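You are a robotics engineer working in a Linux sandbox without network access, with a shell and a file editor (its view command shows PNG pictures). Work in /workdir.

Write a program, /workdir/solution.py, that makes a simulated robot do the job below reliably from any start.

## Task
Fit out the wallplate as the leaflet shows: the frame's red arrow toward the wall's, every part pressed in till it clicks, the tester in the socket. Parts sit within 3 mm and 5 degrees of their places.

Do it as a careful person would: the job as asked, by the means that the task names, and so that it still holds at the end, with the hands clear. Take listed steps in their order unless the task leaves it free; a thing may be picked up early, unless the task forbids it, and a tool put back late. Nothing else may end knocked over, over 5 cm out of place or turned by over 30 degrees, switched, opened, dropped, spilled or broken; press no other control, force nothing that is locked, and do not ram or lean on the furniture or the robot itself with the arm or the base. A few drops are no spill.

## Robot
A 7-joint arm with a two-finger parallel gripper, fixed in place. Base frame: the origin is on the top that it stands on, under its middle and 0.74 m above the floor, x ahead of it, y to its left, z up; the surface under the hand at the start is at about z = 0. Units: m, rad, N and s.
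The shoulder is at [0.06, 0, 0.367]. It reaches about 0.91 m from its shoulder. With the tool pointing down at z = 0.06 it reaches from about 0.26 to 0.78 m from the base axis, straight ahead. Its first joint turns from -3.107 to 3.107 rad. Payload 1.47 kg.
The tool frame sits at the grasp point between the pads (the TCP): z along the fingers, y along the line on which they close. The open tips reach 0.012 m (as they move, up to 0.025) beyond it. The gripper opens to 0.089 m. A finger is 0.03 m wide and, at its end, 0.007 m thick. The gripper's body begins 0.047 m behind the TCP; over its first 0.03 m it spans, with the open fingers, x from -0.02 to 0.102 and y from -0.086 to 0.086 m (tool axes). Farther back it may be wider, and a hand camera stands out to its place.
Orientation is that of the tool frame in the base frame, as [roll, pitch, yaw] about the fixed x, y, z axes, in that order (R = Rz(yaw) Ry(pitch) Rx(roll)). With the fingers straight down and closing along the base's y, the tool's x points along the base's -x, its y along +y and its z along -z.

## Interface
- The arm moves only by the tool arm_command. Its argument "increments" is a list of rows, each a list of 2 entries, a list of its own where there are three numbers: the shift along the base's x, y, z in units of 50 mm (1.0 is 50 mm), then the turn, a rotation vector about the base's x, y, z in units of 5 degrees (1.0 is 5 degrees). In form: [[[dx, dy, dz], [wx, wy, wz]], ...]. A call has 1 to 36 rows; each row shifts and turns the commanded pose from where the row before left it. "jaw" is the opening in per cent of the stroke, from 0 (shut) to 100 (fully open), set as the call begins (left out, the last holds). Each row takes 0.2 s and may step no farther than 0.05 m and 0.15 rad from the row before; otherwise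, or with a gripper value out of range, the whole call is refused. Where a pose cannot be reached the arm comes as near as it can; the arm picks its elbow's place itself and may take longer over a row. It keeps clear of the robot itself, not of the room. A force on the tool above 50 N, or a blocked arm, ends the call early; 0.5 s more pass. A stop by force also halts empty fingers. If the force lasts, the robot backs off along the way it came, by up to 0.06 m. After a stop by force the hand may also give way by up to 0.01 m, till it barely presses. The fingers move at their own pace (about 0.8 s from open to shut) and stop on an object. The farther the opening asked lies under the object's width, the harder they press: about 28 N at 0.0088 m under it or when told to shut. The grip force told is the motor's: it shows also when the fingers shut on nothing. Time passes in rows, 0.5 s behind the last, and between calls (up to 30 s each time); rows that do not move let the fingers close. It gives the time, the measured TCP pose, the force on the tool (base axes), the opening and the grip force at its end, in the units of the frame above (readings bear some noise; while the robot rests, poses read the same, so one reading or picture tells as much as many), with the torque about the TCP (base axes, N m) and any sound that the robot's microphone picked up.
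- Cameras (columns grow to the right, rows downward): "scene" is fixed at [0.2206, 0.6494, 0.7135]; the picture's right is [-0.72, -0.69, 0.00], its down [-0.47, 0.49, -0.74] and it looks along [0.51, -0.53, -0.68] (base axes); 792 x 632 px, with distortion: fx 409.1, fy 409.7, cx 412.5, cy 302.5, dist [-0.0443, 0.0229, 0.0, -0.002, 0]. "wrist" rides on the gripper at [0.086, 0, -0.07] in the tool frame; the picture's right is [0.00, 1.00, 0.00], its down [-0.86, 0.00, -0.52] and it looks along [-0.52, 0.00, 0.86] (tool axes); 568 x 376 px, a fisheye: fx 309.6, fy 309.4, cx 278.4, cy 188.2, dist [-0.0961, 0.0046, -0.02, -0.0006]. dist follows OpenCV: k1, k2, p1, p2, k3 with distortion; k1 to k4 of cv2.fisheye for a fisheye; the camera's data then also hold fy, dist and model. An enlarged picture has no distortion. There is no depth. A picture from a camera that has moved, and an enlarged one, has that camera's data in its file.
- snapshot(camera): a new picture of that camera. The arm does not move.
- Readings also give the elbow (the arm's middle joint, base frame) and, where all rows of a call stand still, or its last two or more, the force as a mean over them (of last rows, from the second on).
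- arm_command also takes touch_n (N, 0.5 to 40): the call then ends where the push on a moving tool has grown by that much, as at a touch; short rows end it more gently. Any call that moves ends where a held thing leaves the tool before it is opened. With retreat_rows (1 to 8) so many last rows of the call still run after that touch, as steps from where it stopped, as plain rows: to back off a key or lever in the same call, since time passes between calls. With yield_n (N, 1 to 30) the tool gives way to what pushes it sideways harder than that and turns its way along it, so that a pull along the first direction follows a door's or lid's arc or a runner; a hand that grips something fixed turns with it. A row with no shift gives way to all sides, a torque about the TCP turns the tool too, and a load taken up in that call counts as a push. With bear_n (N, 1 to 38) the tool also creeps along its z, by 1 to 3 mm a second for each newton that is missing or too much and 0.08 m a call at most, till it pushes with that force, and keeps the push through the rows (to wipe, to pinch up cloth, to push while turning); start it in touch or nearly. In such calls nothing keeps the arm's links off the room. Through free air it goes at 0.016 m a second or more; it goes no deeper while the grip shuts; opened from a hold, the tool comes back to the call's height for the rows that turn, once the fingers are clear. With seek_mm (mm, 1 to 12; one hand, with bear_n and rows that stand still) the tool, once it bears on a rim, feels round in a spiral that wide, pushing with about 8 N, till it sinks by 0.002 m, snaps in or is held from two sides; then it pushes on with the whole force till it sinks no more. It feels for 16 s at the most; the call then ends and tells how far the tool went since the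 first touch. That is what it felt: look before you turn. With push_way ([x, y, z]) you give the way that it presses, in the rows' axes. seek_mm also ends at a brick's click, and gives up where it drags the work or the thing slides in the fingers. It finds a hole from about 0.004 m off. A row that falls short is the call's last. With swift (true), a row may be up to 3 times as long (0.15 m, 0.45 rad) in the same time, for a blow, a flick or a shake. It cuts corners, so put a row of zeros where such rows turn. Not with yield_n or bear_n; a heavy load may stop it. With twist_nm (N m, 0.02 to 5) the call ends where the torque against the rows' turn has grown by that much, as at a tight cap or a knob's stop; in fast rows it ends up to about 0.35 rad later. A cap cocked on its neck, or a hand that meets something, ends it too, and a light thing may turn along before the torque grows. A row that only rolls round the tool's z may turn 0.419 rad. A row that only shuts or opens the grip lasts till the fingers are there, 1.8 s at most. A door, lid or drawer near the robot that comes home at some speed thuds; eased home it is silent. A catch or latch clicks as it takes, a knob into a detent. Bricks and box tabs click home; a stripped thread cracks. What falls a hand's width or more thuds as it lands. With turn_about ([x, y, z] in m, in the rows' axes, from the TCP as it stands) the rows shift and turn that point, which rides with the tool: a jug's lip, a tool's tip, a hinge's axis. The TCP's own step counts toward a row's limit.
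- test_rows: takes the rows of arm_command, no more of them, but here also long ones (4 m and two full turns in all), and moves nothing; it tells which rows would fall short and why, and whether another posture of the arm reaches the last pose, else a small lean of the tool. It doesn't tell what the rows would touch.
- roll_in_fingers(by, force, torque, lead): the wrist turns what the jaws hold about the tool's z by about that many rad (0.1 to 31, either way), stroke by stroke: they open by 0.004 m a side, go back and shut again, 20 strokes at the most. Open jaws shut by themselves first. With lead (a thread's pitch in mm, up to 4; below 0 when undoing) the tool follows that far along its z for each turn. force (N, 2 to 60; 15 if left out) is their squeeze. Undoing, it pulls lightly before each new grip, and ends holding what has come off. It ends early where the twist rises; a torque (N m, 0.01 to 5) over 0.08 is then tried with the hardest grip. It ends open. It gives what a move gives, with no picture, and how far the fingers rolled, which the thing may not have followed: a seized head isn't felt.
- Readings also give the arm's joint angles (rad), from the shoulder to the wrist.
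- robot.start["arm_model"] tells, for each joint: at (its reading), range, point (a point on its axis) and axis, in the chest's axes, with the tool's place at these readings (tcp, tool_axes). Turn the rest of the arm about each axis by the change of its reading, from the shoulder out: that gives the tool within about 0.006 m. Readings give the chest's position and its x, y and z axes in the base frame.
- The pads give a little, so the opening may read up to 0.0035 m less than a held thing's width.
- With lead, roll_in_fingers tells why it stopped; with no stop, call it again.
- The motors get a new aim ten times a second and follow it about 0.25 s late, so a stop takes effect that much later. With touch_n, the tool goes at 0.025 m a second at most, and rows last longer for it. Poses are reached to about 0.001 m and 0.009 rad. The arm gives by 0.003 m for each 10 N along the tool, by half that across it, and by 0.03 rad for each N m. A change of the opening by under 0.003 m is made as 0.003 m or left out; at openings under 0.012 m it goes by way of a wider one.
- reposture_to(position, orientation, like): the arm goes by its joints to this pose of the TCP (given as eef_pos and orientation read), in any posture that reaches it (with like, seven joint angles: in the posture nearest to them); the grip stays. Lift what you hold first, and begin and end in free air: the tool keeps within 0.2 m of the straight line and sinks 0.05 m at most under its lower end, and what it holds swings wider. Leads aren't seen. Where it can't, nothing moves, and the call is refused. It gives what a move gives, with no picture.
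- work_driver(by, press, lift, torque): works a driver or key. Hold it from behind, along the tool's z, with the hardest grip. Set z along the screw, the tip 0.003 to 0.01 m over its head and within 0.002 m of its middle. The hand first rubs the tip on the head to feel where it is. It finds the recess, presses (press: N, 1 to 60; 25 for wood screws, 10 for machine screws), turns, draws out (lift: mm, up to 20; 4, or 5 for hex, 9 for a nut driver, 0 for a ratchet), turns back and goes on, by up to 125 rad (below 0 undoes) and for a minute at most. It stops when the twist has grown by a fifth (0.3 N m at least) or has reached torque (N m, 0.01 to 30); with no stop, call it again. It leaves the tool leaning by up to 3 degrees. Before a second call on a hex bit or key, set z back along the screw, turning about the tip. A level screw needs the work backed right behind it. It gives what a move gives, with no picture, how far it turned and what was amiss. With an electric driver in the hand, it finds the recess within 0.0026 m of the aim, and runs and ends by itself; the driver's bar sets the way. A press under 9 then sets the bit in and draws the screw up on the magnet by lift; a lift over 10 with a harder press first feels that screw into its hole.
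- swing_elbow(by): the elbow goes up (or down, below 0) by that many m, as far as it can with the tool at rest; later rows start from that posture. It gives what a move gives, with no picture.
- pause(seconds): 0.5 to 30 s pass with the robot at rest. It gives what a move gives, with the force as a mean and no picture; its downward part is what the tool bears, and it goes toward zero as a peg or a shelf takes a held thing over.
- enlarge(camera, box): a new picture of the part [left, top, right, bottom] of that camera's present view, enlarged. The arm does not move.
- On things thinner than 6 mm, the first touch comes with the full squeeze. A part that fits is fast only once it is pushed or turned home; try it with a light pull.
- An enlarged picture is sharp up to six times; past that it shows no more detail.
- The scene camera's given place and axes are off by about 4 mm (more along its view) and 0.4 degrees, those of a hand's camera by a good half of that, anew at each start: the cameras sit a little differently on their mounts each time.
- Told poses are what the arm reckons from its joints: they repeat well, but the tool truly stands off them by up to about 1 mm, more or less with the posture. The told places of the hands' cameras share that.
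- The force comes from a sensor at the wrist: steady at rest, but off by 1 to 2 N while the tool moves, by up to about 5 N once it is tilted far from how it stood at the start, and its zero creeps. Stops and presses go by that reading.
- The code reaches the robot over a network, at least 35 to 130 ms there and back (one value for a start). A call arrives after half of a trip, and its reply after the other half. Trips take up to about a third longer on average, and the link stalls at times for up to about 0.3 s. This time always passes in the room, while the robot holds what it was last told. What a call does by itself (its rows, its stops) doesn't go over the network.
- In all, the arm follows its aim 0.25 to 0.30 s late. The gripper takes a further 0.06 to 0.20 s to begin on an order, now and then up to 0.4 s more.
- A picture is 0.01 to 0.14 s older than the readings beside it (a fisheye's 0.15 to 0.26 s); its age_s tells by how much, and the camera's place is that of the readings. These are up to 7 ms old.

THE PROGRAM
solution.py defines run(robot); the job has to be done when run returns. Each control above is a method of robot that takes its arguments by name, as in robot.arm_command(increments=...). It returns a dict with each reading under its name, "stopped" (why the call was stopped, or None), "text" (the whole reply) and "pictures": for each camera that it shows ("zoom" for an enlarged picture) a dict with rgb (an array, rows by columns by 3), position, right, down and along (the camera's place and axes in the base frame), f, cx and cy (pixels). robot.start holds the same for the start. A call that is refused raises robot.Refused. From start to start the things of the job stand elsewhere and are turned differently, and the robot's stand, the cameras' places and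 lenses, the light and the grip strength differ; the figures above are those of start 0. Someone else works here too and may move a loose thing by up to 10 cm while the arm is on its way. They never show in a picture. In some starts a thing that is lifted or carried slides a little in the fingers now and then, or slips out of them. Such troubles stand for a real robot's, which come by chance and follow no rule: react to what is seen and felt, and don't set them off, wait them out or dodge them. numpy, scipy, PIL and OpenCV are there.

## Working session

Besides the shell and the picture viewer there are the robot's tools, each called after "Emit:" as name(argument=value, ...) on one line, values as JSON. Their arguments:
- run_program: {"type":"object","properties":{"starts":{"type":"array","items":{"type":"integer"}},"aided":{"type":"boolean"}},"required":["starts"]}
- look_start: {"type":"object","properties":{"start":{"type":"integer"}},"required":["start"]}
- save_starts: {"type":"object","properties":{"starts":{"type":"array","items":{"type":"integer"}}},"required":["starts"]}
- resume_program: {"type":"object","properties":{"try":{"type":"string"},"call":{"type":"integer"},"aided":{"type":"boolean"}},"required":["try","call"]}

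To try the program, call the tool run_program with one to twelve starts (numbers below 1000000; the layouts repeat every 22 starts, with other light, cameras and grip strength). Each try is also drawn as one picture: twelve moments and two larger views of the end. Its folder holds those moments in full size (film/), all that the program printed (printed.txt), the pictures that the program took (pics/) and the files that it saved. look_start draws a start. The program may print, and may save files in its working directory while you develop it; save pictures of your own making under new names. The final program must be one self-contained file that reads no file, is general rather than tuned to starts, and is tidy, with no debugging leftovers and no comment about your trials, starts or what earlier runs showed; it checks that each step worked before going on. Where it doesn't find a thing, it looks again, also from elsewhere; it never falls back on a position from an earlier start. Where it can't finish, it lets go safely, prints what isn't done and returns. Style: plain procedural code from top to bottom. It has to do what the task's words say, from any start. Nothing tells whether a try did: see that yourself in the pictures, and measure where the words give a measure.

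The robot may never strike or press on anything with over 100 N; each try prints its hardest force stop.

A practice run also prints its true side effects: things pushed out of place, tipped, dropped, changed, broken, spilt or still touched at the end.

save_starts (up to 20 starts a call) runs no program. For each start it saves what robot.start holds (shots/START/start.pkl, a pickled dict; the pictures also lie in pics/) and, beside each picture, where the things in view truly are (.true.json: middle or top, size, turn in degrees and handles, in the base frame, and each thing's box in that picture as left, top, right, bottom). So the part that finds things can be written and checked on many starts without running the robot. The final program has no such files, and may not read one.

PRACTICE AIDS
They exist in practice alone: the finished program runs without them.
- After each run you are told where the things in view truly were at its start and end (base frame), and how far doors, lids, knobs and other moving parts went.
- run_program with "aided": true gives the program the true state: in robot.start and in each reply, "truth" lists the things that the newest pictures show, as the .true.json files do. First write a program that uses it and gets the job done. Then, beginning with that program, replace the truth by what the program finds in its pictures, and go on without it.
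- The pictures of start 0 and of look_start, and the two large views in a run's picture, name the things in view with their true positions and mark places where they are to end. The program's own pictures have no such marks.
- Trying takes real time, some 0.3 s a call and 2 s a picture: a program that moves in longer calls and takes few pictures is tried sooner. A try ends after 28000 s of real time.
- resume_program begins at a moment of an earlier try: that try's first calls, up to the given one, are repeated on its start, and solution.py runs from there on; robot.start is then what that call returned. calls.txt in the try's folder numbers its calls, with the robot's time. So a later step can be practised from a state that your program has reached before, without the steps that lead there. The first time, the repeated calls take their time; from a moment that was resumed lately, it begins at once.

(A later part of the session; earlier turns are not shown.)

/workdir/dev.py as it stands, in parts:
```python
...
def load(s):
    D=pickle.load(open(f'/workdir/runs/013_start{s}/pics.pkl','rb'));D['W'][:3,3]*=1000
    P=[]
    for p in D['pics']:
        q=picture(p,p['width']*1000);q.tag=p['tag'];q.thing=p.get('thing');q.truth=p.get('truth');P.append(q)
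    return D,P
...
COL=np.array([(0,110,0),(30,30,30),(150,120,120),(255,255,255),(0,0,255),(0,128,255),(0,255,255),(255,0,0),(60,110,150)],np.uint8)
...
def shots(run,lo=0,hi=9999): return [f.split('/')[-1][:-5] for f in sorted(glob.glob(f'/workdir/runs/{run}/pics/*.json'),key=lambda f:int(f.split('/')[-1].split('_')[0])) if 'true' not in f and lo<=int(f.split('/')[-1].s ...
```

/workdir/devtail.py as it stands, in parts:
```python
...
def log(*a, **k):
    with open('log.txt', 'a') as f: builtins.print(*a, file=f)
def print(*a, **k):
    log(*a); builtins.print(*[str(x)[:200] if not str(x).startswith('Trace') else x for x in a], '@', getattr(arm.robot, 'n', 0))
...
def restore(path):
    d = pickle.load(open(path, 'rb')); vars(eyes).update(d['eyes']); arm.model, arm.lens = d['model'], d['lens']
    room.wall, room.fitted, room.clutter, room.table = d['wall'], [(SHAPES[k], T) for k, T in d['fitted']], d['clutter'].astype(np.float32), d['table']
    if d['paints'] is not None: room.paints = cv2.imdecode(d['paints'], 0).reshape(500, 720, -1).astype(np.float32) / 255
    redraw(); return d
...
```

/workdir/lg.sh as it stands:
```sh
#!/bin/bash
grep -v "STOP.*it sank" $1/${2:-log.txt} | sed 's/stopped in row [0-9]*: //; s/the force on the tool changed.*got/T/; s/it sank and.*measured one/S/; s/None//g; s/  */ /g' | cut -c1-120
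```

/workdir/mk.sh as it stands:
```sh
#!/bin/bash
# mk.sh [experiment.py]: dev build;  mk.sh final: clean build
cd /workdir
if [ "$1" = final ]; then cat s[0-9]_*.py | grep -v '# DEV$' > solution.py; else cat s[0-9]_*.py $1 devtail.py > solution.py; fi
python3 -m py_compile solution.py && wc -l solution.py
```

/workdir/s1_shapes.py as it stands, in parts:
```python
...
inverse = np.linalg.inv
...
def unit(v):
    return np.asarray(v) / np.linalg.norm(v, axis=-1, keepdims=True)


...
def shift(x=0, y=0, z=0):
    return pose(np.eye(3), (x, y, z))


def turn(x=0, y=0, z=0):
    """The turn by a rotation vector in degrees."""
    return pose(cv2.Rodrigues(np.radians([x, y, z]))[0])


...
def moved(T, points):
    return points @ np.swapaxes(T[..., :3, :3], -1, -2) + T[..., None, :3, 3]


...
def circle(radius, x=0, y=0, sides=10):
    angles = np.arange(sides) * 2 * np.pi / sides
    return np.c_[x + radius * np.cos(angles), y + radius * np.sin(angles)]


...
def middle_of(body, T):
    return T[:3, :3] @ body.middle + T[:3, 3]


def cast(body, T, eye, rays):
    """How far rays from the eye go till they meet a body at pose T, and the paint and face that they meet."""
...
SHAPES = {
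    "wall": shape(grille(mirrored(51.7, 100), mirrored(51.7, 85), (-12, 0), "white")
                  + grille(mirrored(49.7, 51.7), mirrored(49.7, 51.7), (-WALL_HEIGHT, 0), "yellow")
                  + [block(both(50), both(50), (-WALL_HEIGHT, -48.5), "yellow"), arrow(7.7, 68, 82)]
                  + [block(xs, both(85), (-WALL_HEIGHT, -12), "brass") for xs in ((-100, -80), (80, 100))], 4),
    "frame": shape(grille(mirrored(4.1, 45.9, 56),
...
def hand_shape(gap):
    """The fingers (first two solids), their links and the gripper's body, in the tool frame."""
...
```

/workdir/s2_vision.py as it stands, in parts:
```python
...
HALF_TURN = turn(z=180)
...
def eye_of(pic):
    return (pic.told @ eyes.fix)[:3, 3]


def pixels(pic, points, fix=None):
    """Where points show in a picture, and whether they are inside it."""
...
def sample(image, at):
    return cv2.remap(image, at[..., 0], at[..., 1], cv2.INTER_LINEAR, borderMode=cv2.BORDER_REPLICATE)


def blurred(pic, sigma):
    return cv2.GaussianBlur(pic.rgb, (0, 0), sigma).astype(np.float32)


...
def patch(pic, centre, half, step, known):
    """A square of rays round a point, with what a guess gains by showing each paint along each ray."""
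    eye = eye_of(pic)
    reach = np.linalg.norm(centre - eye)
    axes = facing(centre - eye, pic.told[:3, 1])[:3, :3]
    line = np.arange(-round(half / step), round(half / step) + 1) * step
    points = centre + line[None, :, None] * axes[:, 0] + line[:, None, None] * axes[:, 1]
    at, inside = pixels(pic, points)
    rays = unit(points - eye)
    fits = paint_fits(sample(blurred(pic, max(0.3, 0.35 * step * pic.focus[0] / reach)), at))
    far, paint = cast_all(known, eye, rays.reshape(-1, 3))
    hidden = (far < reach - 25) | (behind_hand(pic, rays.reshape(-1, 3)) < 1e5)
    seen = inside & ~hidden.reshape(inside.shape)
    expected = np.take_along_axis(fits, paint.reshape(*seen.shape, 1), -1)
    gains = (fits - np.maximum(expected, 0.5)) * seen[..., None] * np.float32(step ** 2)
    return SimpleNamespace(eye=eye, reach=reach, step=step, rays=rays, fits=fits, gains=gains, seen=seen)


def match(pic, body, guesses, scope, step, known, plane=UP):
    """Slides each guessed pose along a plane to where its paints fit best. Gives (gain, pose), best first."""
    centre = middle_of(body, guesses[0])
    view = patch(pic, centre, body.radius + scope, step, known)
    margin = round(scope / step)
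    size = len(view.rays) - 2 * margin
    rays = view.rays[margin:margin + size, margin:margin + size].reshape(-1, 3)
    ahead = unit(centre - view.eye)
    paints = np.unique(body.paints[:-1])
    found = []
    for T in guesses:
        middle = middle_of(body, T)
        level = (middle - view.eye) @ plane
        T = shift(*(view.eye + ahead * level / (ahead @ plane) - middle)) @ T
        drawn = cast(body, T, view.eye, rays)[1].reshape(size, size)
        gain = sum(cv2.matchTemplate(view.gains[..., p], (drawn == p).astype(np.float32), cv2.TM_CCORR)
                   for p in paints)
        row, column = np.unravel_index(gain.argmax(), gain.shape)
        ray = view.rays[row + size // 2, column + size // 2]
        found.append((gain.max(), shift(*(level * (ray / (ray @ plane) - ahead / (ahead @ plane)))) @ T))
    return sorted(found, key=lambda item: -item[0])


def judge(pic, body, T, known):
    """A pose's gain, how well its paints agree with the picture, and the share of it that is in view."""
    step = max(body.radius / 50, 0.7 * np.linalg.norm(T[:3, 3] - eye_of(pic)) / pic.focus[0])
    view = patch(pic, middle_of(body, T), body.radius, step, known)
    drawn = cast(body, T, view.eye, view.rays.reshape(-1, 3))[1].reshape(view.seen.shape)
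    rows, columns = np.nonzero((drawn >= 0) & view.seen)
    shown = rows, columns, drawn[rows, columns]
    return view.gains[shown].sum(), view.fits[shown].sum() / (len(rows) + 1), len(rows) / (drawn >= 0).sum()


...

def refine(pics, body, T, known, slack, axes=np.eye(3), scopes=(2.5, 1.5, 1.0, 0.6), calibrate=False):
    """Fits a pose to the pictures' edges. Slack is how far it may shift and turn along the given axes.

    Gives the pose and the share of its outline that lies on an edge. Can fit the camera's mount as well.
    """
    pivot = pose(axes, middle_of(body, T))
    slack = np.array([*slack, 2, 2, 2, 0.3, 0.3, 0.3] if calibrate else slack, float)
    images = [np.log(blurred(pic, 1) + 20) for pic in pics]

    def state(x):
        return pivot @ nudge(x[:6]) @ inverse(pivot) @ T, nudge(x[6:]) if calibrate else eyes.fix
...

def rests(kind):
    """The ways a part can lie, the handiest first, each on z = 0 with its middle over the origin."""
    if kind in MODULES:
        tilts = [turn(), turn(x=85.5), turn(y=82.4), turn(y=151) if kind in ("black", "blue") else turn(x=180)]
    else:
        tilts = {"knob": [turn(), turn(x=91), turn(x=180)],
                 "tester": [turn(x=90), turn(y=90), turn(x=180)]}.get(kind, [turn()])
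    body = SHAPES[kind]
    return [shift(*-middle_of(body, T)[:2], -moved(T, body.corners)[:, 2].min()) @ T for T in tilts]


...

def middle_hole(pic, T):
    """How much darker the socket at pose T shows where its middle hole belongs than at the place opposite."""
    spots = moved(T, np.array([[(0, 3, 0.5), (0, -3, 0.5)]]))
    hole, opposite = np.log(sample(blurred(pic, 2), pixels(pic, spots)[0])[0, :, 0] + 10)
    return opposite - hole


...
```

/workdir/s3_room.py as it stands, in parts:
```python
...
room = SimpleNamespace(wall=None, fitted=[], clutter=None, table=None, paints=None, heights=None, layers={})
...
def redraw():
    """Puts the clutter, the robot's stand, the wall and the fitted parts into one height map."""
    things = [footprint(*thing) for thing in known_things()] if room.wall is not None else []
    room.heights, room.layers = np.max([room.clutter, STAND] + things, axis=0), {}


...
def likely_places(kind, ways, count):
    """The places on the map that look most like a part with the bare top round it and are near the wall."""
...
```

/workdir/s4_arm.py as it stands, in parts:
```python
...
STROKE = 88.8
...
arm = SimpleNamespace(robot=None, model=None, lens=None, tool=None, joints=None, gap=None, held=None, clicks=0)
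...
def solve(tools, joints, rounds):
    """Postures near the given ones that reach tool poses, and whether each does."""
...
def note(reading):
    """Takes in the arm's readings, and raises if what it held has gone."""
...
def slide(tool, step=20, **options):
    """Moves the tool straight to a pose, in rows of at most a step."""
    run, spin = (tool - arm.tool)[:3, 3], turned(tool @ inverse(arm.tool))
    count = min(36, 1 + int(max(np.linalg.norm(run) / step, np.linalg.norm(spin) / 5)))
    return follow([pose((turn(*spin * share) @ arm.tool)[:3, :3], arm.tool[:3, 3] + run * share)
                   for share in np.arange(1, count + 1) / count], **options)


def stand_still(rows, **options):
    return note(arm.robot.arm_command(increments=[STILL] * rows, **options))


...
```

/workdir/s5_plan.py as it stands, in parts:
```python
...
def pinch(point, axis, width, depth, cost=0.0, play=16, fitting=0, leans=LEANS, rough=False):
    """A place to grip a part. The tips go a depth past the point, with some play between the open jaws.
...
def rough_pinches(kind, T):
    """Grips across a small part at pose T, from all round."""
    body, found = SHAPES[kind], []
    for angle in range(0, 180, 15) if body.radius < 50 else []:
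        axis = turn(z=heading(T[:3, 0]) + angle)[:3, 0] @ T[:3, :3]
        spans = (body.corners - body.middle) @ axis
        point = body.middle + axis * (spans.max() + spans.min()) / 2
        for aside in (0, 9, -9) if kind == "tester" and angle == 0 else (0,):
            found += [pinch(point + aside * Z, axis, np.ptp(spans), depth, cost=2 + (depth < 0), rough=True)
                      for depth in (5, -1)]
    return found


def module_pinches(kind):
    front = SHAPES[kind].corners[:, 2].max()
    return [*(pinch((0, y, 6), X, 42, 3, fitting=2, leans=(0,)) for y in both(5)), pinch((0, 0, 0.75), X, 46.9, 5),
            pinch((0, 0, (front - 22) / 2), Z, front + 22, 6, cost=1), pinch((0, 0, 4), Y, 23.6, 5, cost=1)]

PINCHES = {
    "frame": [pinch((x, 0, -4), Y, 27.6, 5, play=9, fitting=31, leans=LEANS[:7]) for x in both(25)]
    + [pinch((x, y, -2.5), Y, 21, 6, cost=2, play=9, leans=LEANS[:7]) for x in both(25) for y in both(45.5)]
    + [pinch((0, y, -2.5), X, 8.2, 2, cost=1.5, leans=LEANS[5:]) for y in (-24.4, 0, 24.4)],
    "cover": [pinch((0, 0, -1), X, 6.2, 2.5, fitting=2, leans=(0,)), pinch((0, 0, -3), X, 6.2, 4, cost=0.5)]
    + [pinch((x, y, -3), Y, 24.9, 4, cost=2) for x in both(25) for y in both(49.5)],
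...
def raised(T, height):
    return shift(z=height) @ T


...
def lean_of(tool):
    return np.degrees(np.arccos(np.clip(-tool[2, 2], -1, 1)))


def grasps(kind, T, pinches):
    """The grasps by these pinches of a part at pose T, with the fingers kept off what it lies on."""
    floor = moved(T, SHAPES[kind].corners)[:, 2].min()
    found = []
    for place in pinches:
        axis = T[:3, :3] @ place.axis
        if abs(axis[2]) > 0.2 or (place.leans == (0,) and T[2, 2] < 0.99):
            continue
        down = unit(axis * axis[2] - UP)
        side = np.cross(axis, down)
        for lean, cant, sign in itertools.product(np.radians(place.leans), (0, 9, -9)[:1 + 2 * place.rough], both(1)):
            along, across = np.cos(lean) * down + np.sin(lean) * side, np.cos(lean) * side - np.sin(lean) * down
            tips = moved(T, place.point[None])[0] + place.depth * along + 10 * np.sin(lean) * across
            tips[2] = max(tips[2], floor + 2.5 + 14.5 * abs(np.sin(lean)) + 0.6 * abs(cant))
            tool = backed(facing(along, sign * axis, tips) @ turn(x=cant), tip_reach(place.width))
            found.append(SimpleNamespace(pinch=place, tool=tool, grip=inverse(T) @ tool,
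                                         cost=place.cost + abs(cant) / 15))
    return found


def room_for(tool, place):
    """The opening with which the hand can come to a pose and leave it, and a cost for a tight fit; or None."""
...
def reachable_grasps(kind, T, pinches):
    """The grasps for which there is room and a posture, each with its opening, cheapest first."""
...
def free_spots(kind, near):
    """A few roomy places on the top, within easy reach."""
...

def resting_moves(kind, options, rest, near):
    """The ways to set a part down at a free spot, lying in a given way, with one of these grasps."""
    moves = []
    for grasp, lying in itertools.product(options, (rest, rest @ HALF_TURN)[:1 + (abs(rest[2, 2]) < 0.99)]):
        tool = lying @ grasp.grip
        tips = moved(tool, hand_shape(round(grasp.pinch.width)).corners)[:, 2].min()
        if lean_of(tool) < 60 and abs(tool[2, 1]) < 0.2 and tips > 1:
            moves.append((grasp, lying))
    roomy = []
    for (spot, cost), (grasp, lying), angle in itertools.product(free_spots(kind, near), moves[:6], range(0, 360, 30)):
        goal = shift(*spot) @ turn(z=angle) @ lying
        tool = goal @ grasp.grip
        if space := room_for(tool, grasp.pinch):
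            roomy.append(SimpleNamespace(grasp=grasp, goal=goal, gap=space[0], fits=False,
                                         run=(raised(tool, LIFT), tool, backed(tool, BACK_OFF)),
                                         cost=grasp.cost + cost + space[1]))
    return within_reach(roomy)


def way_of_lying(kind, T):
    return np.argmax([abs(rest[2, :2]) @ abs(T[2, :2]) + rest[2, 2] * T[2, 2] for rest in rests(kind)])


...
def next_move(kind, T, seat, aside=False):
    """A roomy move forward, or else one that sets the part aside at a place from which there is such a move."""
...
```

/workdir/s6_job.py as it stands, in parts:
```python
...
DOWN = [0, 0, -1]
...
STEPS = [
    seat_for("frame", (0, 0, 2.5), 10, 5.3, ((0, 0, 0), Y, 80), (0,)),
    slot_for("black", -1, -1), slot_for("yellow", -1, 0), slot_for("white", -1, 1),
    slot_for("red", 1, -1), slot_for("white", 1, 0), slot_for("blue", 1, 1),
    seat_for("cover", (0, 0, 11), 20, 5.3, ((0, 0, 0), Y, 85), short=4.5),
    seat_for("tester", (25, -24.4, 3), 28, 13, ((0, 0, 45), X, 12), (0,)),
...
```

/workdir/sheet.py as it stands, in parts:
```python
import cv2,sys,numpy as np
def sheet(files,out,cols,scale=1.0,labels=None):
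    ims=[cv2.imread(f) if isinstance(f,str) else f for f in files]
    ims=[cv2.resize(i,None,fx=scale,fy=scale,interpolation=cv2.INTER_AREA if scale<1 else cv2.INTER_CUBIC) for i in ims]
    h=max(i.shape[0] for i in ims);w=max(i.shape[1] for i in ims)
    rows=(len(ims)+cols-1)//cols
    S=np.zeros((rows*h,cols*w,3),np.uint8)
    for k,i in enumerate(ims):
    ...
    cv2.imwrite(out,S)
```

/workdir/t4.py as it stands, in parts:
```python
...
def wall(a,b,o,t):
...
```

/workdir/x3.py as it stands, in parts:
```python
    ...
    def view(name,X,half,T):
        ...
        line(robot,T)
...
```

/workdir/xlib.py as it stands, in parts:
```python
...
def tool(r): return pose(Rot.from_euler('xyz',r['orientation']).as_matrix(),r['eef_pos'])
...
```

```bash
cd /workdir && ./lg.sh runs/018_start7 | grep -B8 -A6 "pop" | grep -v "identify\|REFUSED"; ./lg.sh runs/018_start7 | grep -B9 -A3 "@ 709\|710 arm" | head -30;  ./lg.sh runs/018_start7 | tail -12; for s in 0 1 2 4 5 7 8 9 10; do ./lg.sh runs/018_start$s | sed -n '/STEP 0/,/STEP 7/p' | grep "touch\|seek\|push\|STEP\|press" | sed 's/STEP . \([a-z]*\).*/\n\1/; s/push \(..\) .*\] /p\1:/; s/ touch /T/; s/ seek /S/' | tr -d '\n' | sed 's/\(frame\|black\|yellow\|white\|red\|blue\|cover\)/ |\1 /g'; echo; done
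```

```text
 move True 0.6 lean 0 0 gap 58 [530. 185. 55.]
 picked 42.0 of 42 [ 0.3 0.9 -0.5] bias [-1.4 -0.3 1.8] [-0. 0.9 -0.1] 0.99
 hold 0.9 [-1. 0.2 0.5] [-0.1 -0.2 -0.1]
 touch [-0.1 0.3 7.3]
 seek [0.8 0.7 0.6]
 push 20 [-25.1 31.8 28.4] 1
 eased [ 0.2 0.8 -0.7]
 HEARD 453 arm_command pop
STEP 4 red call 453 t 769 cpu 135
 move False 4.1 lean 15 15 gap 68.0 [418. 438. 12.]
 picked 50.0 of 52.0 [0.3 0.8 0.6] bias [-0.5 0.1 0.9] [-0.6 2.9 1.2] 0.94
 set [-0.2 1.1 0.1]
 identify white white 0.94 [428.4 436. 23.2] [ 20. 81. -23.]
 picked 23.6 of 23.6 [0.3 0.6 0. ] bias [-0.1 -0.3 1.2] [-0.2 2.9 0.4] 0.93
 hold 0.91 [ 0.8 -0.4 -0.3] [-0.2 1.9 0.4]
 set [-0.5 0.1 0.7]
 identify white white 0.95 [424.2 437.5 22. ] [ 0. 0. 60.]
 move True 0.6 lean 0 0 gap 58 [477. 167. 55.]
 identify white white 0.94 [424.2 437.6 22. ] [ 0. 0. 60.]
 picked 42.0 of 42 [-0. -0. -0.4] bias [-0.8 0. 1.7] [0. 0.7 0.1] 0.99
Trouble with the white part: the white part slipped out of the fingers.
 STOP 710 arm_command the held thing left the tool; the commanded pose is now the measured one
 survey 8
 identify white white 0.2 [487.1 159. 75. ] [ 2. 4. 48.]
 identify white white 0.0 [488.7 161. 86.3] [-2. 3. 46.]
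 identify white white 0.19 [487.8 161.1 84.8] [-3. 2. 46.]
 identify white white 0.24 [482.8 157.4 58.5] [ 5. 4. 44.]
 identify white white 0.12 [453.7 14.4 22. ] [ -0. 0. 160.]
 identify white white 0.31 [422.1 -78.6 22. ] [ -0. -0. 161.]
 identify white white 0.08 [371.1 -65.4 22. ] [ -0. 0. 152.]
 identify white white 0.26 [448.2 -79.4 22. ] [-0. -0. 71.]
 identify white white 0.21 [438.3 -73.4 22. ] [ 0. 0. 70.]
 identify white white 0.26 [371.1 30.2 22. ] [-0. 0. 70.]
 identify white white 0.21 [382.1 27.8 22. ] [ 0. 0. 67.]
Trouble with the white part: the white part was not found.
Stopped: the white part did not click home. Not fitted: white, blue, cover, tester, knob
END call 1182 t 1959 cpu 429
 |frame T[-0.5 0.2 8.7]S[0.9 0.7 1.1] p20:1 |black T[-0.1 -0.3 1.3] p20:1 |yellow T[-0.2 0.3 2.6] p20:1 |white T[0.4 0.5 1. ] p20:1 |red T[0.5 0.7 1.3] p20:1 |white T[ 0.3 0.3 20.1]S[ 0.4 -0.1 1.3] p20:1 |blue T[-0.3 -1.1 19.4]S[ 0.9 -0.7 1.3] p20:1 |cover 
 |frame T[-0.1 0.2 6.8]S[ 0.7 -0.3 0.7] p20:0 p30:1 |black T[-0.6 0.2 1.5] p20:1 |yellow T[-0.1 0.5 20.2]S[ 0.8 -0. 1.7] p20:1 |white T[-0.2 -0.1 17.8]S[ 1.3 -0.7 0.8] p20:1 |red T[-0.2 0.8 1.4] p20:1 |white T[-0.2 -0.4 20. ]S[-0.1 -0.7 0.8] p20:1 |blue T[-0.6 -0.3 20.6]S[-0.8 -1.3 0.9] p20:1 |cover 
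 |frame T[-0.1 -0.7 7.8]S[ 0.6 -0.9 0.4] p20:1 |black T[-0.3 -0.1 0.7] p20:1 |yellow T[-0.7 -0.2 0.8] p20:1 |white T[-0.1 0.2 0.7] p20:1 |red T[-0.4 0.4 1.3] p20:1 |white T[-0.5 0.3 0.9] p20:1 |blue T[-0.4 0.4 19.6]S[0. 0.9 0.9] p20:1 |cover 
 |frame T[-0.2 0. 8.1]S[-1.4 0.3 1. ] p20:0 p30:1 |black T[-0.3 -0.4 0.8] p20:1 |yellow T[-0.8 0.4 1.5] p20:1 |white T[-0.8 -0.4 1.3] p20:1 |red T[-0. 0.5 20.1]S[-0.4 2.3 0.9] p20:1 |white T[-0.2 -0. 1.4] p20:1 |blue T[-0.1 -0.1 15.5]S[-0.1 -0.6 1.2] p20:1 |cover 
 |frame T[0.3 0.1 0.9] p20:1 |black T[ 0.3 -0.3 1. ] p20:1 |yellow T[-0.4 -0.1 20.5]S[ 0.7 -0.3 1.4] p20:1 |white T[-0.1 0.2 1. ] p20:1 |red T[1. 0.2 1.2] p20:1 |white T[ 0.2 -0.3 20.2]S[ 1.1 -1.1 1.8] p20:1 |blue T[-0.2 0.2 1. ] p20:1 |cover 
 |frame T[0.2 0.7 0.7] p20:1 |black T[ 0.5 -0.2 1.1] p20:1 |yellow T[-0.2 0.1 1.3] p20:1 |white T[-0.1 0.3 7.3]S[0.8 0.7 0.6] p20:1 |red T[-0.1 0.4 20.1]S[1. 0.5 2.6] p20:1 |white 
 |frame T[-0.2 -0.3 1. ] p20:1 |black T[ 0.4 -0.2 15.3]S[-0.8 -0.9 1. ] p20:1 |yellow T[-0.1 -0.2 1.2] p20:1 |white T[-0.3 -0.9 19.9]S[ 0.4 -1.3 0.7] p20:0 p30:1 |red T[-0.5 -0.8 1.3] p20:1 |white T[-0.2 0.3 21. ]S[-0.1 0.9 2.2] p20:1 |blue T[ 0.1 -0.7 13.3]S[ 0.2 -1.1 0.9] p20:1 |cover 
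 |frame T[-0.3 -0.2 2.9] p20:1 |black T[-0.7 -0.4 0.8] p20:1 |yellow T[-0.1 -0. 20.6]S[-0.8 -1. 1.2] p20:1 |white T[-0.2 -0.7 20.2]S[ 0.5 -1.4 1.2] p20:1 |red T[-0.6 -0.4 1.1] p20:1 |white T[-0.1 0.6 20.3]S[-0.5 -0.2 1.4] p20:1 |blue T[-0.8 -0.3 0.7] p20:1 |cover 
 |frame T[0.3 0.2 1.1] p20:1 |black T[ 0.4 -0.3 1.1] p20:1 |yellow T[-0.1 0.1 1.3] p20:1 |white T[-0.2 0.1 20.2]S[0.4 0.1 1.3] p20:1 |red T[-0.5 -0.1 20.6]S[-0.6 -0.9 1.3] p20:1 |white T[-0.5 -0.2 19.9]S[-0.1 0.6 0.6] p20:1 |blue T[ 0.3 -0.3 20.7]S[ 1.4 -0.3 1.4] p20:1 |cover 
```

```bash
cd /workdir && sed -n 444,456p runs/018_start7/calls.txt; cat > e2.py <<'E'


def experiment(robot):
    restore('/workdir/runs/018_start7/state3.pkl')
    def show(tag, r): print(tag, (inverse(room.wall) @ arm.tool)[:3, 3].round(1), round(arm.gap, 1), (room.wall[:3, :3].T @ r['contact_force']).round(1), r.get('heard'))
    show('start', note(robot.pause(seconds=0.5)))
    show('eased', stand_still(8, bear_n=2, push_way=DOWN))
    show('open', stand_still(5, jaw=100 * 45.5 / STROKE))
    for k in range(4): show('up', slide(raised(arm.tool, 1.5)))
E
./mk.sh e2.py
```

```text
444 736.2 s reposture_to
445 737.3 s pause
446 737.4 s enlarge
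447 738.2 s arm_command
448 742.5 s arm_command
449 760.5 s arm_command
450 763.2 s arm_command
451 765.4 s arm_command
452 767.2 s arm_command
453 768.6 s arm_command
454 776.4 s reposture_to
455 777.4 s reposture_to
456 778.5 s pause
1520 solution.py
```

Emit:
resume_program(try="018_start7", call=450, aided=true)

```text
start 7: the program ran to its end; ended at 772 s after 7 calls; force stops 0; side effects: none; picture: runs/019_start7/film.png
truly, at the start (base frame, m): grey support frame middle [0.684, 0.297, 0.006], turned -141.0 degrees; white switch module middle [0.534, 0.557, 0.011], turned -163.0 degrees; white switch module middle [0.287, 0.128, 0.011], turned -98.0 degrees; blue dimmer module middle [0.357, 0.233, 0.012], turned -128.0 degrees; yellow bell push module middle [0.663, 0.43, 0.011], turned 133.0 degrees; black aerial module middle [0.547, 0.442, 0.012], turned -129.0 degrees; red socket module middle [0.651, 0.135, 0.011], turned 0.0 degrees; white cover plate middle [0.409, -0.026, 0.006], turned -110.0 degrees; white dimmer knob middle [0.358, -0.158, 0.008], turned 180.0 degrees; orange socket tester middle [0.421, 0.302, 0.011], turned 127.0 degrees; leaflet middle [0.703, -0.024, 0.133], turned -135.0 degrees
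truly, at the end (base frame, m): grey support frame middle [0.495, 0.184, 0.049], turned -135.0 degrees; white switch module middle [0.534, 0.557, 0.011], turned -163.0 degrees; white switch module middle [0.53, 0.184, 0.048], turned 45.0 degrees; blue dimmer module middle [0.357, 0.233, 0.012], turned -128.0 degrees; yellow bell push module middle [0.513, 0.202, 0.049], turned 45.0 degrees; black aerial module middle [0.495, 0.219, 0.053], turned -135.0 degrees; red socket module middle [0.652, 0.136, 0.011], turned -1.0 degrees; white cover plate middle [0.409, -0.026, 0.006], turned -110.0 degrees; white dimmer knob middle [0.358, -0.158, 0.008], turned 180.0 degrees; orange socket tester middle [0.421, 0.302, 0.011], turned 127.0 degrees; leaflet middle [0.703, -0.024, 0.133], turned -135.0 degrees; pressure gauge middle [0.202, -0.117, 0.023], turned -135.0 degrees
start [-25.   31.5  28.4] 42.0 [ 6.8 -3.  20.6] None @ 1
eased [-24.9  31.5  28.5] 42.0 [-2.8  1.2  1.2] None @ 2
open [-23.   30.9  27.5] 46.0 [-0.9 -1.2  0.7] None @ 3
up [-23.  31.  28.] 46.0 [-1.1 -0.5 -0.5] None @ 4
up [-22.7  31.4  30.4] 46.0 [-0.6 -0.2 -0.1] None @ 5
up [-22.9  31.4  31.3] 46.0 [-0.1 -0.4 -0.1] None @ 6
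up [-22.8  31.5  33.7] 46.0 [ 0.1 -0.3  0.2] None @ 7
END call 7 t 772 cpu 2 @ 7
```

```bash
cd /workdir && cat > t15.py <<'E'
from dev import *
import re
def nums(run): return shots(run)
def wallpics(run,skip_last=0):
    # the last 4 consecutive zooms that look at the wall
    out=[]
    for n in shots(run):
        if 'zoom' not in n: continue
        d=json.load(open(f'/workdir/runs/{run}/pics/{n}.json'))
        if d['f']<620: out.append(n)
    return out
if __name__=='__main__':
    ims=[]
    for run in ('018_start7','018_start0'):
        w=wallpics(run);print(run,w)
        ims+=[cv2.imread(f'/workdir/runs/{run}/pics/{n}.png')[100:470,100:470] for n in w[-4:]]
    sheet(ims,'tmp/a.png',4)
E
python3 t15.py | cut -c1-700; ./lg.sh runs/018_start0 | tail -42 | head -24
```

```text
018_start7 ['014_zoom', '021_zoom', '031_zoom', '036_zoom', '076_zoom', '081_zoom', '086_zoom', '095_zoom', '205_zoom', '211_zoom', '220_zoom', '224_zoom', '314_zoom', '319_zoom', '399_zoom', '405_zoom', '414_zoom', '418_zoom', '594_zoom', '600_zoom', '676_zoom', '682_zoom', '690_zoom', '694_zoom', '796_zoom', '802_zoom', '810_zoom', '814_zoom', '876_zoom', '882_zoom', '890_zoom', '894_zoom', '959_zoom', '965_zoom', '974_zoom', '978_zoom', '1042_zoom', '1048_zoom', '1056_zoom', '1060_zoom', '1107_zoom', '1113_zoom', '1121_zoom', '1125_zoom', '1192_zoom', '1198_zoom', '1207_zoom', '1211_zoom']
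018_start0 ['010_zoom', '014_zoom', '021_zoom', '031_zoom', '036_zoom', '075_zoom', '080_zoom', '085_zoom', '096_zoom', '100_zoom', '142_zoom', '149_zoom', '158_zoom', '162_zoom', '167_zoom', '171_zoom', '180_zoom', '184_zoom', '189_zoom', '193_zoom', '198_zoom', '204_zoom', '361_zoom', '367_zoom', '375_zoom', '380_zoom', '579_zoom', '586_zoom', '594_zoom', '598_zoom', '768_zoom', '801_zoom', '807_zoom', '815_zoom', '820_zoom', '839_zoom', '847_zoom', '864_zoom', '873_zoom', '908_zoom', '913_zoom', '917_zoom', '925_zoom', '953_zoom', '962_zoom', '1021_zoom', '1027_zoom', '1035_zoom', '1040_zoom', '1118_zoom', '1124_zoom', '1132_zoom', '1136_zoom', '1171_zoom', '1177_zoom', '1185_zoom', '1189
 touch [0. 0.4 9.1]
 seek [-3.1 -4.5 9.4]
 seek [-5.6 -9.8 -1. ]
 push 20 [19. 16.8 40.4] 0
 push 30 [18.4 17.1 40. ] 0
 eased [ -5.8 -10.2 -1.3]
 press -0.9
 push 20 [23.4 25.9 50.3] 0
 push 30 [22.9 27.1 50.3] 0
 push 38 [21.4 30.9 50. ] 0
 survey 8
 identify knob knob 0.3 [490.4 162.1 71.5] [179. 12. 0.]
 identify knob knob 0.85 [492.4 163.8 78.9] [180. -2. -1.]
 identify knob knob 0.63 [492. 163.2 65.9] [-2. 2. 8.]
Trouble with the knob part: there is no way to take the knob part.
 survey 8
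 identify knob knob 0.31 [490.1 153.6 64.6] [ 7. 125. 123.]
 identify knob knob 0.82 [492.4 163.7 78.9] [-180. 3. 1.]
 identify knob knob 0.7 [491.9 163.4 65.8] [-1. 1. 13.]
Trouble with the knob part: there is no way to take the knob part.
 survey 8
 identify knob knob 0.31 [490.4 162.2 71.4] [179. 13. 1.]
 identify knob knob 0.84 [492.4 163.8 78.8] [180. -4. -0.]
 identify knob knob 0.67 [492. 163.5 65.9] [-0. 1. -5.]
```

View /workdir/tmp/a.png

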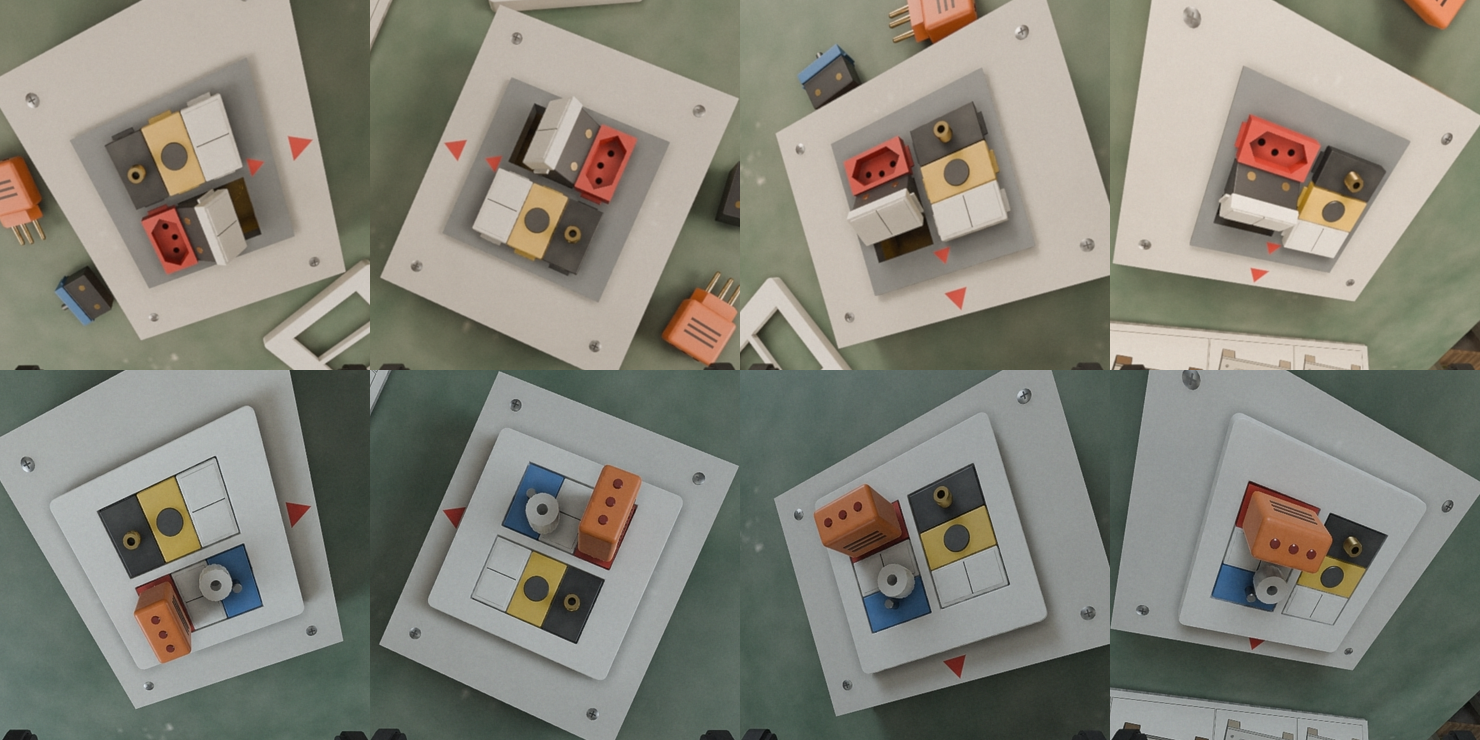

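```bash
cd /workdir && ./lg.sh runs/018_start3 | head -14; ./lg.sh runs/018_start11 | grep "tester tester\|margin" | head -4; ./lg.sh runs/018_start6 | sed -n '/STEP 2/,$p' | head -16; cat > t16.py <<'E'
from dev import *
restore('runs/018_start6/state2.pkl')
im=np.clip(room.heights*2.5,0,255).astype(np.uint8);im=cv2.cvtColor(im,cv2.COLOR_GRAY2BGR)
im[~room.table]//=2; im[~room.table,0]+=80
p=COL[room.paints.argmax(-1)]
print(likely_places('yellow',rests('yellow'),6))
f=lambda a: a[::-1,::-1][:400,130:520]
cv2.imwrite('tmp/a.png',cv2.resize(np.hstack([f(im),f(p)]),None,fx=1.7,fy=1.7,interpolation=cv2.INTER_NEAREST))
E
python3 t16.py
```

```text
wall [ 479.4 -269.6 52.5] [ -0.02 0.06 -179.95] 0.32 0.56 [ 1.6 -1. 1.5] [ 0.23 -0.18 -0.29]
 REFUSED 34 reposture_to it found no way there; nothing moved
 survey 8
STEP 0 frame call 59 t 68 cpu 6
 identify black yellow 0.0 [ 536.4 -261.2 15.1] [ 72. -61. -65.]
 identify yellow yellow 0.0 [ 536.9 -260.4 26.8] [ 1. 0. -2.]
 identify white yellow 0.0 [ 538.6 -260.9 12.8] [-115. -136. -3.]
 identify red yellow 0.0 [ 540.4 -261.6 9.8] [125. 125. 5.]
 identify blue yellow 0.0 [ 537.3 -260.5 16.6] [ 61. -77. -83.]
 identify tester tester 0.68 [ 489.9 -292.2 16.4] [ 60. -84. -82.]
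 identify knob knob 0.0 [ 540.7 -254.7 13.1] [ 84. -43. -42.]
 margin 17
 margin 3
 margin 4
 identify tester tester 0.51 [476.7 93.8 14.7] [ 33. -109. -102.]
 margin 19
 margin 2
 margin 3
STEP 2 yellow call 140 t 230 cpu 44
 identify yellow white 0.39 [650.3 58.9 9.9] [ -8. -180. -0.]
 identify yellow blue 0.54 [382.2 231.7 11.8] [ 72. -55. -60.]
 identify yellow red 0.35 [584.7 307.7 9.9] [-180. 4. 0.]
 identify yellow white 0.6 [237.2 -7.8 11.8] [49. 88. 95.]
Trouble with the yellow part: the yellow part was not found.
 survey 8
 identify yellow yellow 0.0 [537.9 176.3 63.2] [168. 63. 6.]
 identify yellow black 0.02 [771.2 245.3 73.9] [ -63. -167. -0.]
 identify yellow yellow 0.0 [556. 158.4 55.4] [ -2. -5. 160.]
 identify yellow white 0.16 [648.9 58.4 9.9] [ 6. 180. 0.]
 identify yellow blue 0.58 [381.9 231.6 11.8] [ 72. -55. -59.]
 identify yellow red 0.35 [585.1 307.9 9.9] [-180. 4. 0.]
 identify yellow white 0.58 [236.7 -7.6 11.8] [49. 88. 95.]
Trouble with the yellow part: the yellow part was not found.
 survey 8
[array([650.,  65.,   0.]), array([395., 235.,   0.]), array([582.5, 302.5,   0. ]), array([235. , -22.5,   0. ]), array([840. , 277.5,   0. ]), array([  55. , -197.5,    0. ])]
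```

View /workdir/tmp/a.png

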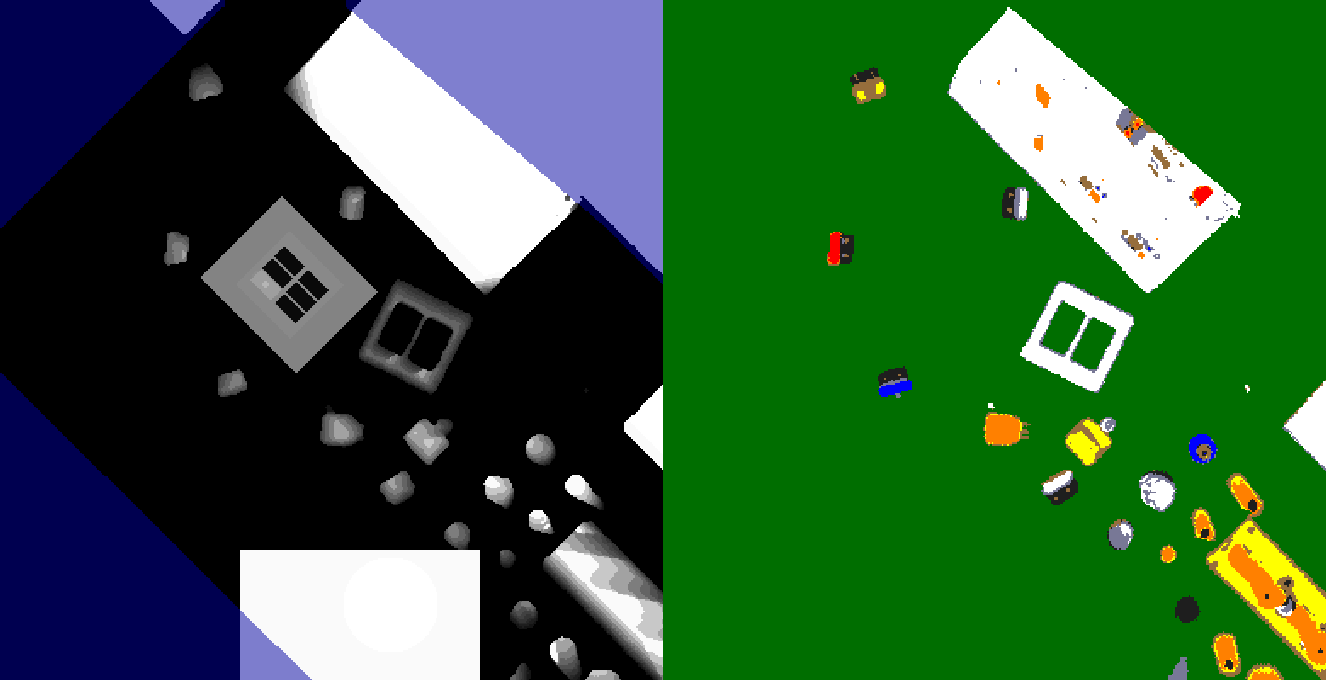

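```bash
cd /workdir && cat > t17.py <<'E'
from dev import *
for s,p,r in ((3,(489.9,-292.2,16.4),(60,-84,-82)),(11,(476.7,93.8,14.7),(33,-109,-102))):
    restore(f'runs/018_start{s}/state0.pkl');arm.joints=np.array([0,0,0,1.5,0,1.5,0.]);arm.gap=88
    T=shift(*p)@turn(*r)
    L=inverse(room.wall)@T
    print(s,L.round(2)); c=moved(L,SHAPES['tester'].corners);print(c.min(0).round(1),c.max(0).round(1))
    for name,P in (('fine',PINCHES['tester']),('rough',rough_pinches('tester',T))):
        G=grasps('tester',T,P);R=[(g,room_for(g.tool,g.pinch)) for g in G];R=[(g,x) for g,x in R if x]
        print(name,len(G),len(R),[(round(g.pinch.width),round(lean_of(g.tool)),round(g.cost+x[1],1)) for g,x in R][:12], len(reachable_grasps('tester',T,P)))
    m=next_move('tester',T,STEPS[8],True);print(m and m.cost)
E
python3 t17.py
```

```text
3 [[ 3.200e-01  2.000e-02  9.500e-01 -1.052e+01]
 [ 9.500e-01 -1.000e-02 -3.200e-01  2.260e+01]
 [ 0.000e+00  1.000e+00 -2.000e-02 -3.612e+01]
 [ 0.000e+00  0.000e+00  0.000e+00  1.000e+00]]
[-32.2  -9.5 -48.2] [ 37.9  39.6 -25.3]
fine 18 0 [] 0
rough 1512 0 [] 0
None
11 [[  0.99  -0.06  -0.15  27.15]
 [ -0.15  -0.04  -0.99   1.22]
 [  0.05   1.    -0.05 -37.8 ]
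 [  0.     0.     0.     1.  ]]
[  1.5 -46.2 -51.8] [ 44.9  21.7 -26.4]
fine 18 0 [] 0
rough 1512 0 [] 0
None
```

```bash
cd /workdir && cat > t18.py <<'E'
from dev import *
restore('runs/018_start4/state9.pkl');arm.joints=np.array([0,0,0,1.5,0,1.5,0.]);arm.gap=88
full=room.fitted
for i in (9,8,1,2,4,6):
    seat=STEPS[i];k=seat.kind;room.fitted=full[:i];redraw()
    for w,rest in enumerate(rests(k)):
        for flip in (0,1)[:1+(k=='tester' and w<2)]:
            T=shift(430,400,0)@turn(z=37)@rest@turn(z=180*flip);line='';t=time.time()
            for n in range(6):
                mv=next_move(k,T,seat)
                if mv is None: line+=' FAIL';break
                line+=' %s%d/%d(%.1f)w%d'%("F" if mv.fits else "r" if mv.grasp.pinch.rough else "s",lean_of(mv.grasp.tool),lean_of(mv.run[1]),mv.cost,way_of_lying(k,mv.goal))
                if mv.fits: break
                T=mv.goal
            print(k,w,flip,line,round(time.time()-t),flush=True)
E
python3 t18.py
```

```text
knob 0 0  F0/0(0.3)w0 1
knob 1 0  FAIL 5
knob 2 0  FAIL 16
tester 0 0  F44/45(3.4)w0 0
tester 0 1  F45/44(3.6)w0 0
tester 1 0  s0/0(0.8)w1 F54/35(3.5)w0 1
tester 1 1  s0/0(0.8)w1 F45/44(3.8)w0 2
tester 2 0  FAIL 9
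black 0 0  F0/0(0.6)w0 0
black 1 0  s44/40(2.4)w0 F0/0(0.6)w0 1
black 2 0  s29/52(3.9)w0 F0/0(0.5)w0 1
black 3 0  s14/53(3.0)w2 s29/52(3.4)w0 F0/0(0.5)w0 2
yellow 0 0  F0/0(0.6)w0 0
yellow 1 0  s44/40(2.4)w0 F0/0(0.6)w0 1
yellow 2 0  s0/0(1.4)w2 s29/52(3.5)w0 F0/0(0.5)w0 3
yellow 3 0  s54/42(3.9)w2 s45/37(3.2)w0 F0/0(0.5)w0 2
red 0 0  F0/0(0.6)w0 0
red 1 0  s44/40(2.4)w0 F0/0(0.6)w0 1
red 2 0  s0/0(1.4)w2 s29/52(3.5)w0 F0/0(0.7)w0 3
red 3 0  s54/42(3.9)w2 s45/37(3.2)w0 F0/0(0.6)w0 2
blue 0 0  F0/0(0.6)w0 0
blue 1 0  s44/40(2.4)w0 F0/0(0.6)w0 1
blue 2 0  s29/52(3.8)w0 F0/0(0.5)w0 1
blue 3 0  s14/53(3.1)w2 s29/52(3.8)w0 F0/0(0.5)w0 2
```

```bash
cd /workdir && cat > edit.py <<'E'
def sub(f,a,b):
    s=open('/workdir/'+f).read(); assert s.count(a)==1,(f,s.count(a),a); open('/workdir/'+f,'w').write(s.replace(a,b))
def between(f,a,b,new):
    s=open('/workdir/'+f).read(); i=s.index(a); j=s.index(b,i) if b else len(s); open('/workdir/'+f,'w').write(s[:i]+new+s[j:])
E
python3 - <<'E'
from edit import *
# ---- vision
sub('s2_vision.py','''    return SimpleNamespace(eye=eye, reach=reach, step=step, rays=rays, fits=fits, gains=gains, seen=seen)''',
'''    return SimpleNamespace(eye=eye, rays=rays, far=far.reshape(seen.shape), fits=fits, gains=gains, seen=seen)''')
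sub('s2_vision.py','''Gives (gain, pose), best first."""''','''Gives a gain and a pose for each."""''')
sub('s2_vision.py','''    return sorted(found, key=lambda item: -item[0])
''','''    return found


def ranked(items):
    """Items by their first entry, the highest first."""
    return sorted(items, key=lambda item: -item[0])
''')
sub('s2_vision.py','''    drawn = cast(body, T, view.eye, view.rays.reshape(-1, 3))[1].reshape(view.seen.shape)
    rows, columns = np.nonzero((drawn >= 0) & view.seen)
''','''    far, drawn, _ = (values.reshape(view.seen.shape) for values in cast(body, T, view.eye, view.rays.reshape(-1, 3)))
    rows, columns = np.nonzero((drawn >= 0) & view.seen & (far < view.far + 2))
''')
between('s2_vision.py','def middle_hole',None,'''def attitudes(kind):
    """Turns of a part all round. The flat parts are only tilted, and half turns about a part's z are left out."""
    flat = SHAPES[kind].radius > 50
    return [turn(z=angle) @ turn(x=tilt) @ turn(z=twist)
            for tilt in ((0, 10, 20, 30) if flat else np.linspace(0, 180, 9))
            for twist in np.arange(0, 180, 45 if flat else 22.5)[:1 if kind == "knob" or tilt % 180 == 0 else None]
            for angle in range(0, 360, 10 if flat else 15)]


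def darker(pic, T, spots):
    """How much darker the first of some spots on a part shows than the others, as a logarithm."""
    reds = np.log(sample(blurred(pic, 1.5), pixels(pic, moved(T, np.array([spots], float)))[0])[0, :, 0] + 10)
    return np.median(reds[1:]) - reds[0]


def flipped(kind, T):
    """The pose that looks most like a given one: end for end for the knob, or else half a turn round."""
    return T @ (shift(z=15) @ turn(x=180) if kind == "knob" else HALF_TURN)


def likeness(pic, kind, T, known):
    """How well a picture agrees with a pose in what tells it from the flipped one."""
    if kind == "red":
        return 25 * darker(pic, T, [(0, 3, 0.5), (0, -3, 0.5)])
    if kind == "knob":
        hole = darker(pic, T, [(0, 0, 0), *np.c_[circle(6.5), np.zeros(10)]])
        return 200 * (hole - 0.15) * (unit(T[:3, 3] - eye_of(pic)) @ T[:3, 2] > 0.4)
    return judge(pic, SHAPES[kind], T, known)[0]


def right_way_round(pics, kind, T, known):
    """Of a pose and the flipped one, that which the pictures favour, and by how much."""
    lead = sum(likeness(pic, kind, T, known) - likeness(pic, kind, flipped(kind, T), known) for pic in pics)
    return T if lead >= 0 else flipped(kind, T), abs(lead)


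def best_fit(pics, body, roughs, known, slack, scopes):
    """Fits rough poses closely. Gives the best, and how sure it is, from 0 to 1."""
    results = []
    for rough in roughs:
        T, outline = refine(pics, body, rough, known, slack, scopes=scopes)
        gain, agreement, in_view = np.mean([judge(pic, body, T, known) for pic in pics], axis=0)
        results.append((gain * (1 + outline), T, outline * agreement * min(1, 2 * in_view) * (gain > 0)))
    return ranked(results)[0][1:]


def recognise(pics, kind, guesses, scope, known):
    """The best of the guessed poses of a part, slid and turned on the level, and how sure it is."""
    body, roughs = SHAPES[kind], []
    for pic in pics:
        for _, T in ranked(match(pic, body, guesses, scope, body.radius / 20, known))[:3]:
            pivot = shift(*middle_of(body, T))
            near = [pivot @ turn(z=angle) @ inverse(pivot) @ T for angle in (0, -2.5, 2.5, -5, 5, -7.5, 7.5)]
            roughs.append(ranked(match(pic, body, near, body.radius / 10, body.radius / 40, known))[0][1])
    return best_fit(pics, body, roughs, known, (5, 5, 0.03, 0.1, 0.1, 10), (2.5, 1.5, 1, 0.6))


def recognise_loose(pics, kind, centre, scope, known):
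    """The pose of a part that lies anyhow near a point, from pictures taken all round, and how sure it is."""
    body, roughs = SHAPES[kind], []
    guesses = [shift(*centre - middle_of(body, T)) @ T for T in attitudes(kind)]
    places = np.array([eye_of(pic) for pic in pics])
    for views in zip(*(match(pic, body, guesses, scope, body.radius / 16, known) for pic in pics)):
        rays = unit([middle_of(body, T) for _, T in views] - places)
        across = np.eye(3) - rays[:, :, None] * rays[:, None]
        middle = np.linalg.solve(across.sum(0), np.einsum("nab,nb->a", across, places))
        T = views[0][1]
        roughs.append((sum(gain for gain, _ in views), shift(*middle - middle_of(body, T)) @ T))
    roughs = [T for _, T in ranked(roughs)[:12]]
    return best_fit(pics, body, roughs, known, (5, 5, 5, 12, 12, 12), (6, 4, 4, 2.5, 1.5, 1, 0.6))
''')
sub('s2_vision.py','''def refine(pics, body, T, known, slack, axes=np.eye(3), scopes=(2.5, 1.5, 1.0, 0.6), calibrate=False):''',
'''def refine(pics, body, T, known, slack, scopes, axes=np.eye(3), calibrate=False):''')
sub('s2_vision.py','''    """Fits a pose to the pictures' edges. Slack is how far it may shift and turn along the given axes.
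''','''    """Fits a pose to the pictures' edges, within ever smaller scopes. Slack is how far it may shift and turn.
''')
# ---- plan
sub('s5_plan.py','''[pinch((0, 0, -1), X, 6.2, 2.5, fitting=2, leans=(0,)), pinch((0, 0, -3), X, 6.2, 4, cost=0.5)]''',
'''[pinch((0, 0, -3), X, 6.2, 5.5, fitting=2), pinch((0, 0, -3), X, 6.2, 1.5, cost=3)]''')
sub('s5_plan.py','abs(axis[2]) > 0.2 or','abs(axis[2]) > 0.55 or')
sub('s5_plan.py','''        tips = moved(tool, hand_shape(round(grasp.pinch.width)).corners)[:, 2].min()
        if lean_of(tool) < 60 and abs(tool[2, 1]) < 0.2 and tips > 1:
            moves.append((grasp, lying))
    roomy = []
    for (spot, cost), (grasp, lying), angle in itertools.product(free_spots(kind, near), moves[:6], range(0, 360, 30)):
        goal = shift(*spot) @ turn(z=angle) @ lying
''','''        fall = max(0, 1 - moved(tool, hand_shape(round(grasp.pinch.width)).corners)[:, 2].min())
        if lean_of(tool) < 60 and abs(tool[2, 1]) < 0.2 + 0.4 * anyhow and fall < 10:
            moves.append((grasp.cost + fall / 3, grasp, raised(lying, fall)))
    moves, roomy = sorted(moves, key=lambda move: move[0])[:6], []
    for (spot, cost), (price, grasp, lying), angle in itertools.product(free_spots(kind, near), moves, range(0, 360, 30)):
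        goal = shift(*spot) @ turn(z=angle) @ lying
''')
sub('s5_plan.py','cost=grasp.cost + cost + space[1]))','cost=price + cost + space[1]))')
sub('s5_plan.py','def resting_moves(kind, options, rest, near):','def resting_moves(kind, options, rest, near, anyhow=False):')
sub('s2_vision.py','''    body = SHAPES[kind]
    return [shift(*-middle_of(body, T)[:2], -moved(T, body.corners)[:, 2].min()) @ T for T in tilts]
''','''    return [grounded(SHAPES[kind], T) for T in tilts]
''')
sub('s2_vision.py','''def rests(kind):
    """The ways a part can lie, the handiest first, each on z = 0 with its middle over the origin."""''','''def grounded(body, T):
    """A pose shifted so that the body touches z = 0 and has its middle over the origin."""
    return shift(*-middle_of(body, T)[:2], -moved(T, body.corners)[:, 2].min()) @ T


def rests(kind):
    """The ways a part can lie, the handiest first."""''')
E
python3 t18.py 2>&1 | head -8
```

```text
knob 0 0  F0/0(0.3)w0 1
knob 1 0  s54/36(6.6)w0 F0/0(0.3)w0 8
knob 2 0  s54/34(5.1)w1 s54/36(5.6)w0 F0/0(0.3)w0 31
tester 0 0  F44/45(3.4)w0 0
tester 0 1  F45/44(3.6)w0 0
tester 1 0  s0/0(0.8)w1 F54/35(3.5)w0 2
tester 1 1  s0/0(0.8)w1 F45/44(3.8)w0 2
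tester 2 0  s0/0(0.7)w2 s54/35(3.3)w1 F45/45(3.7)w0 9
```

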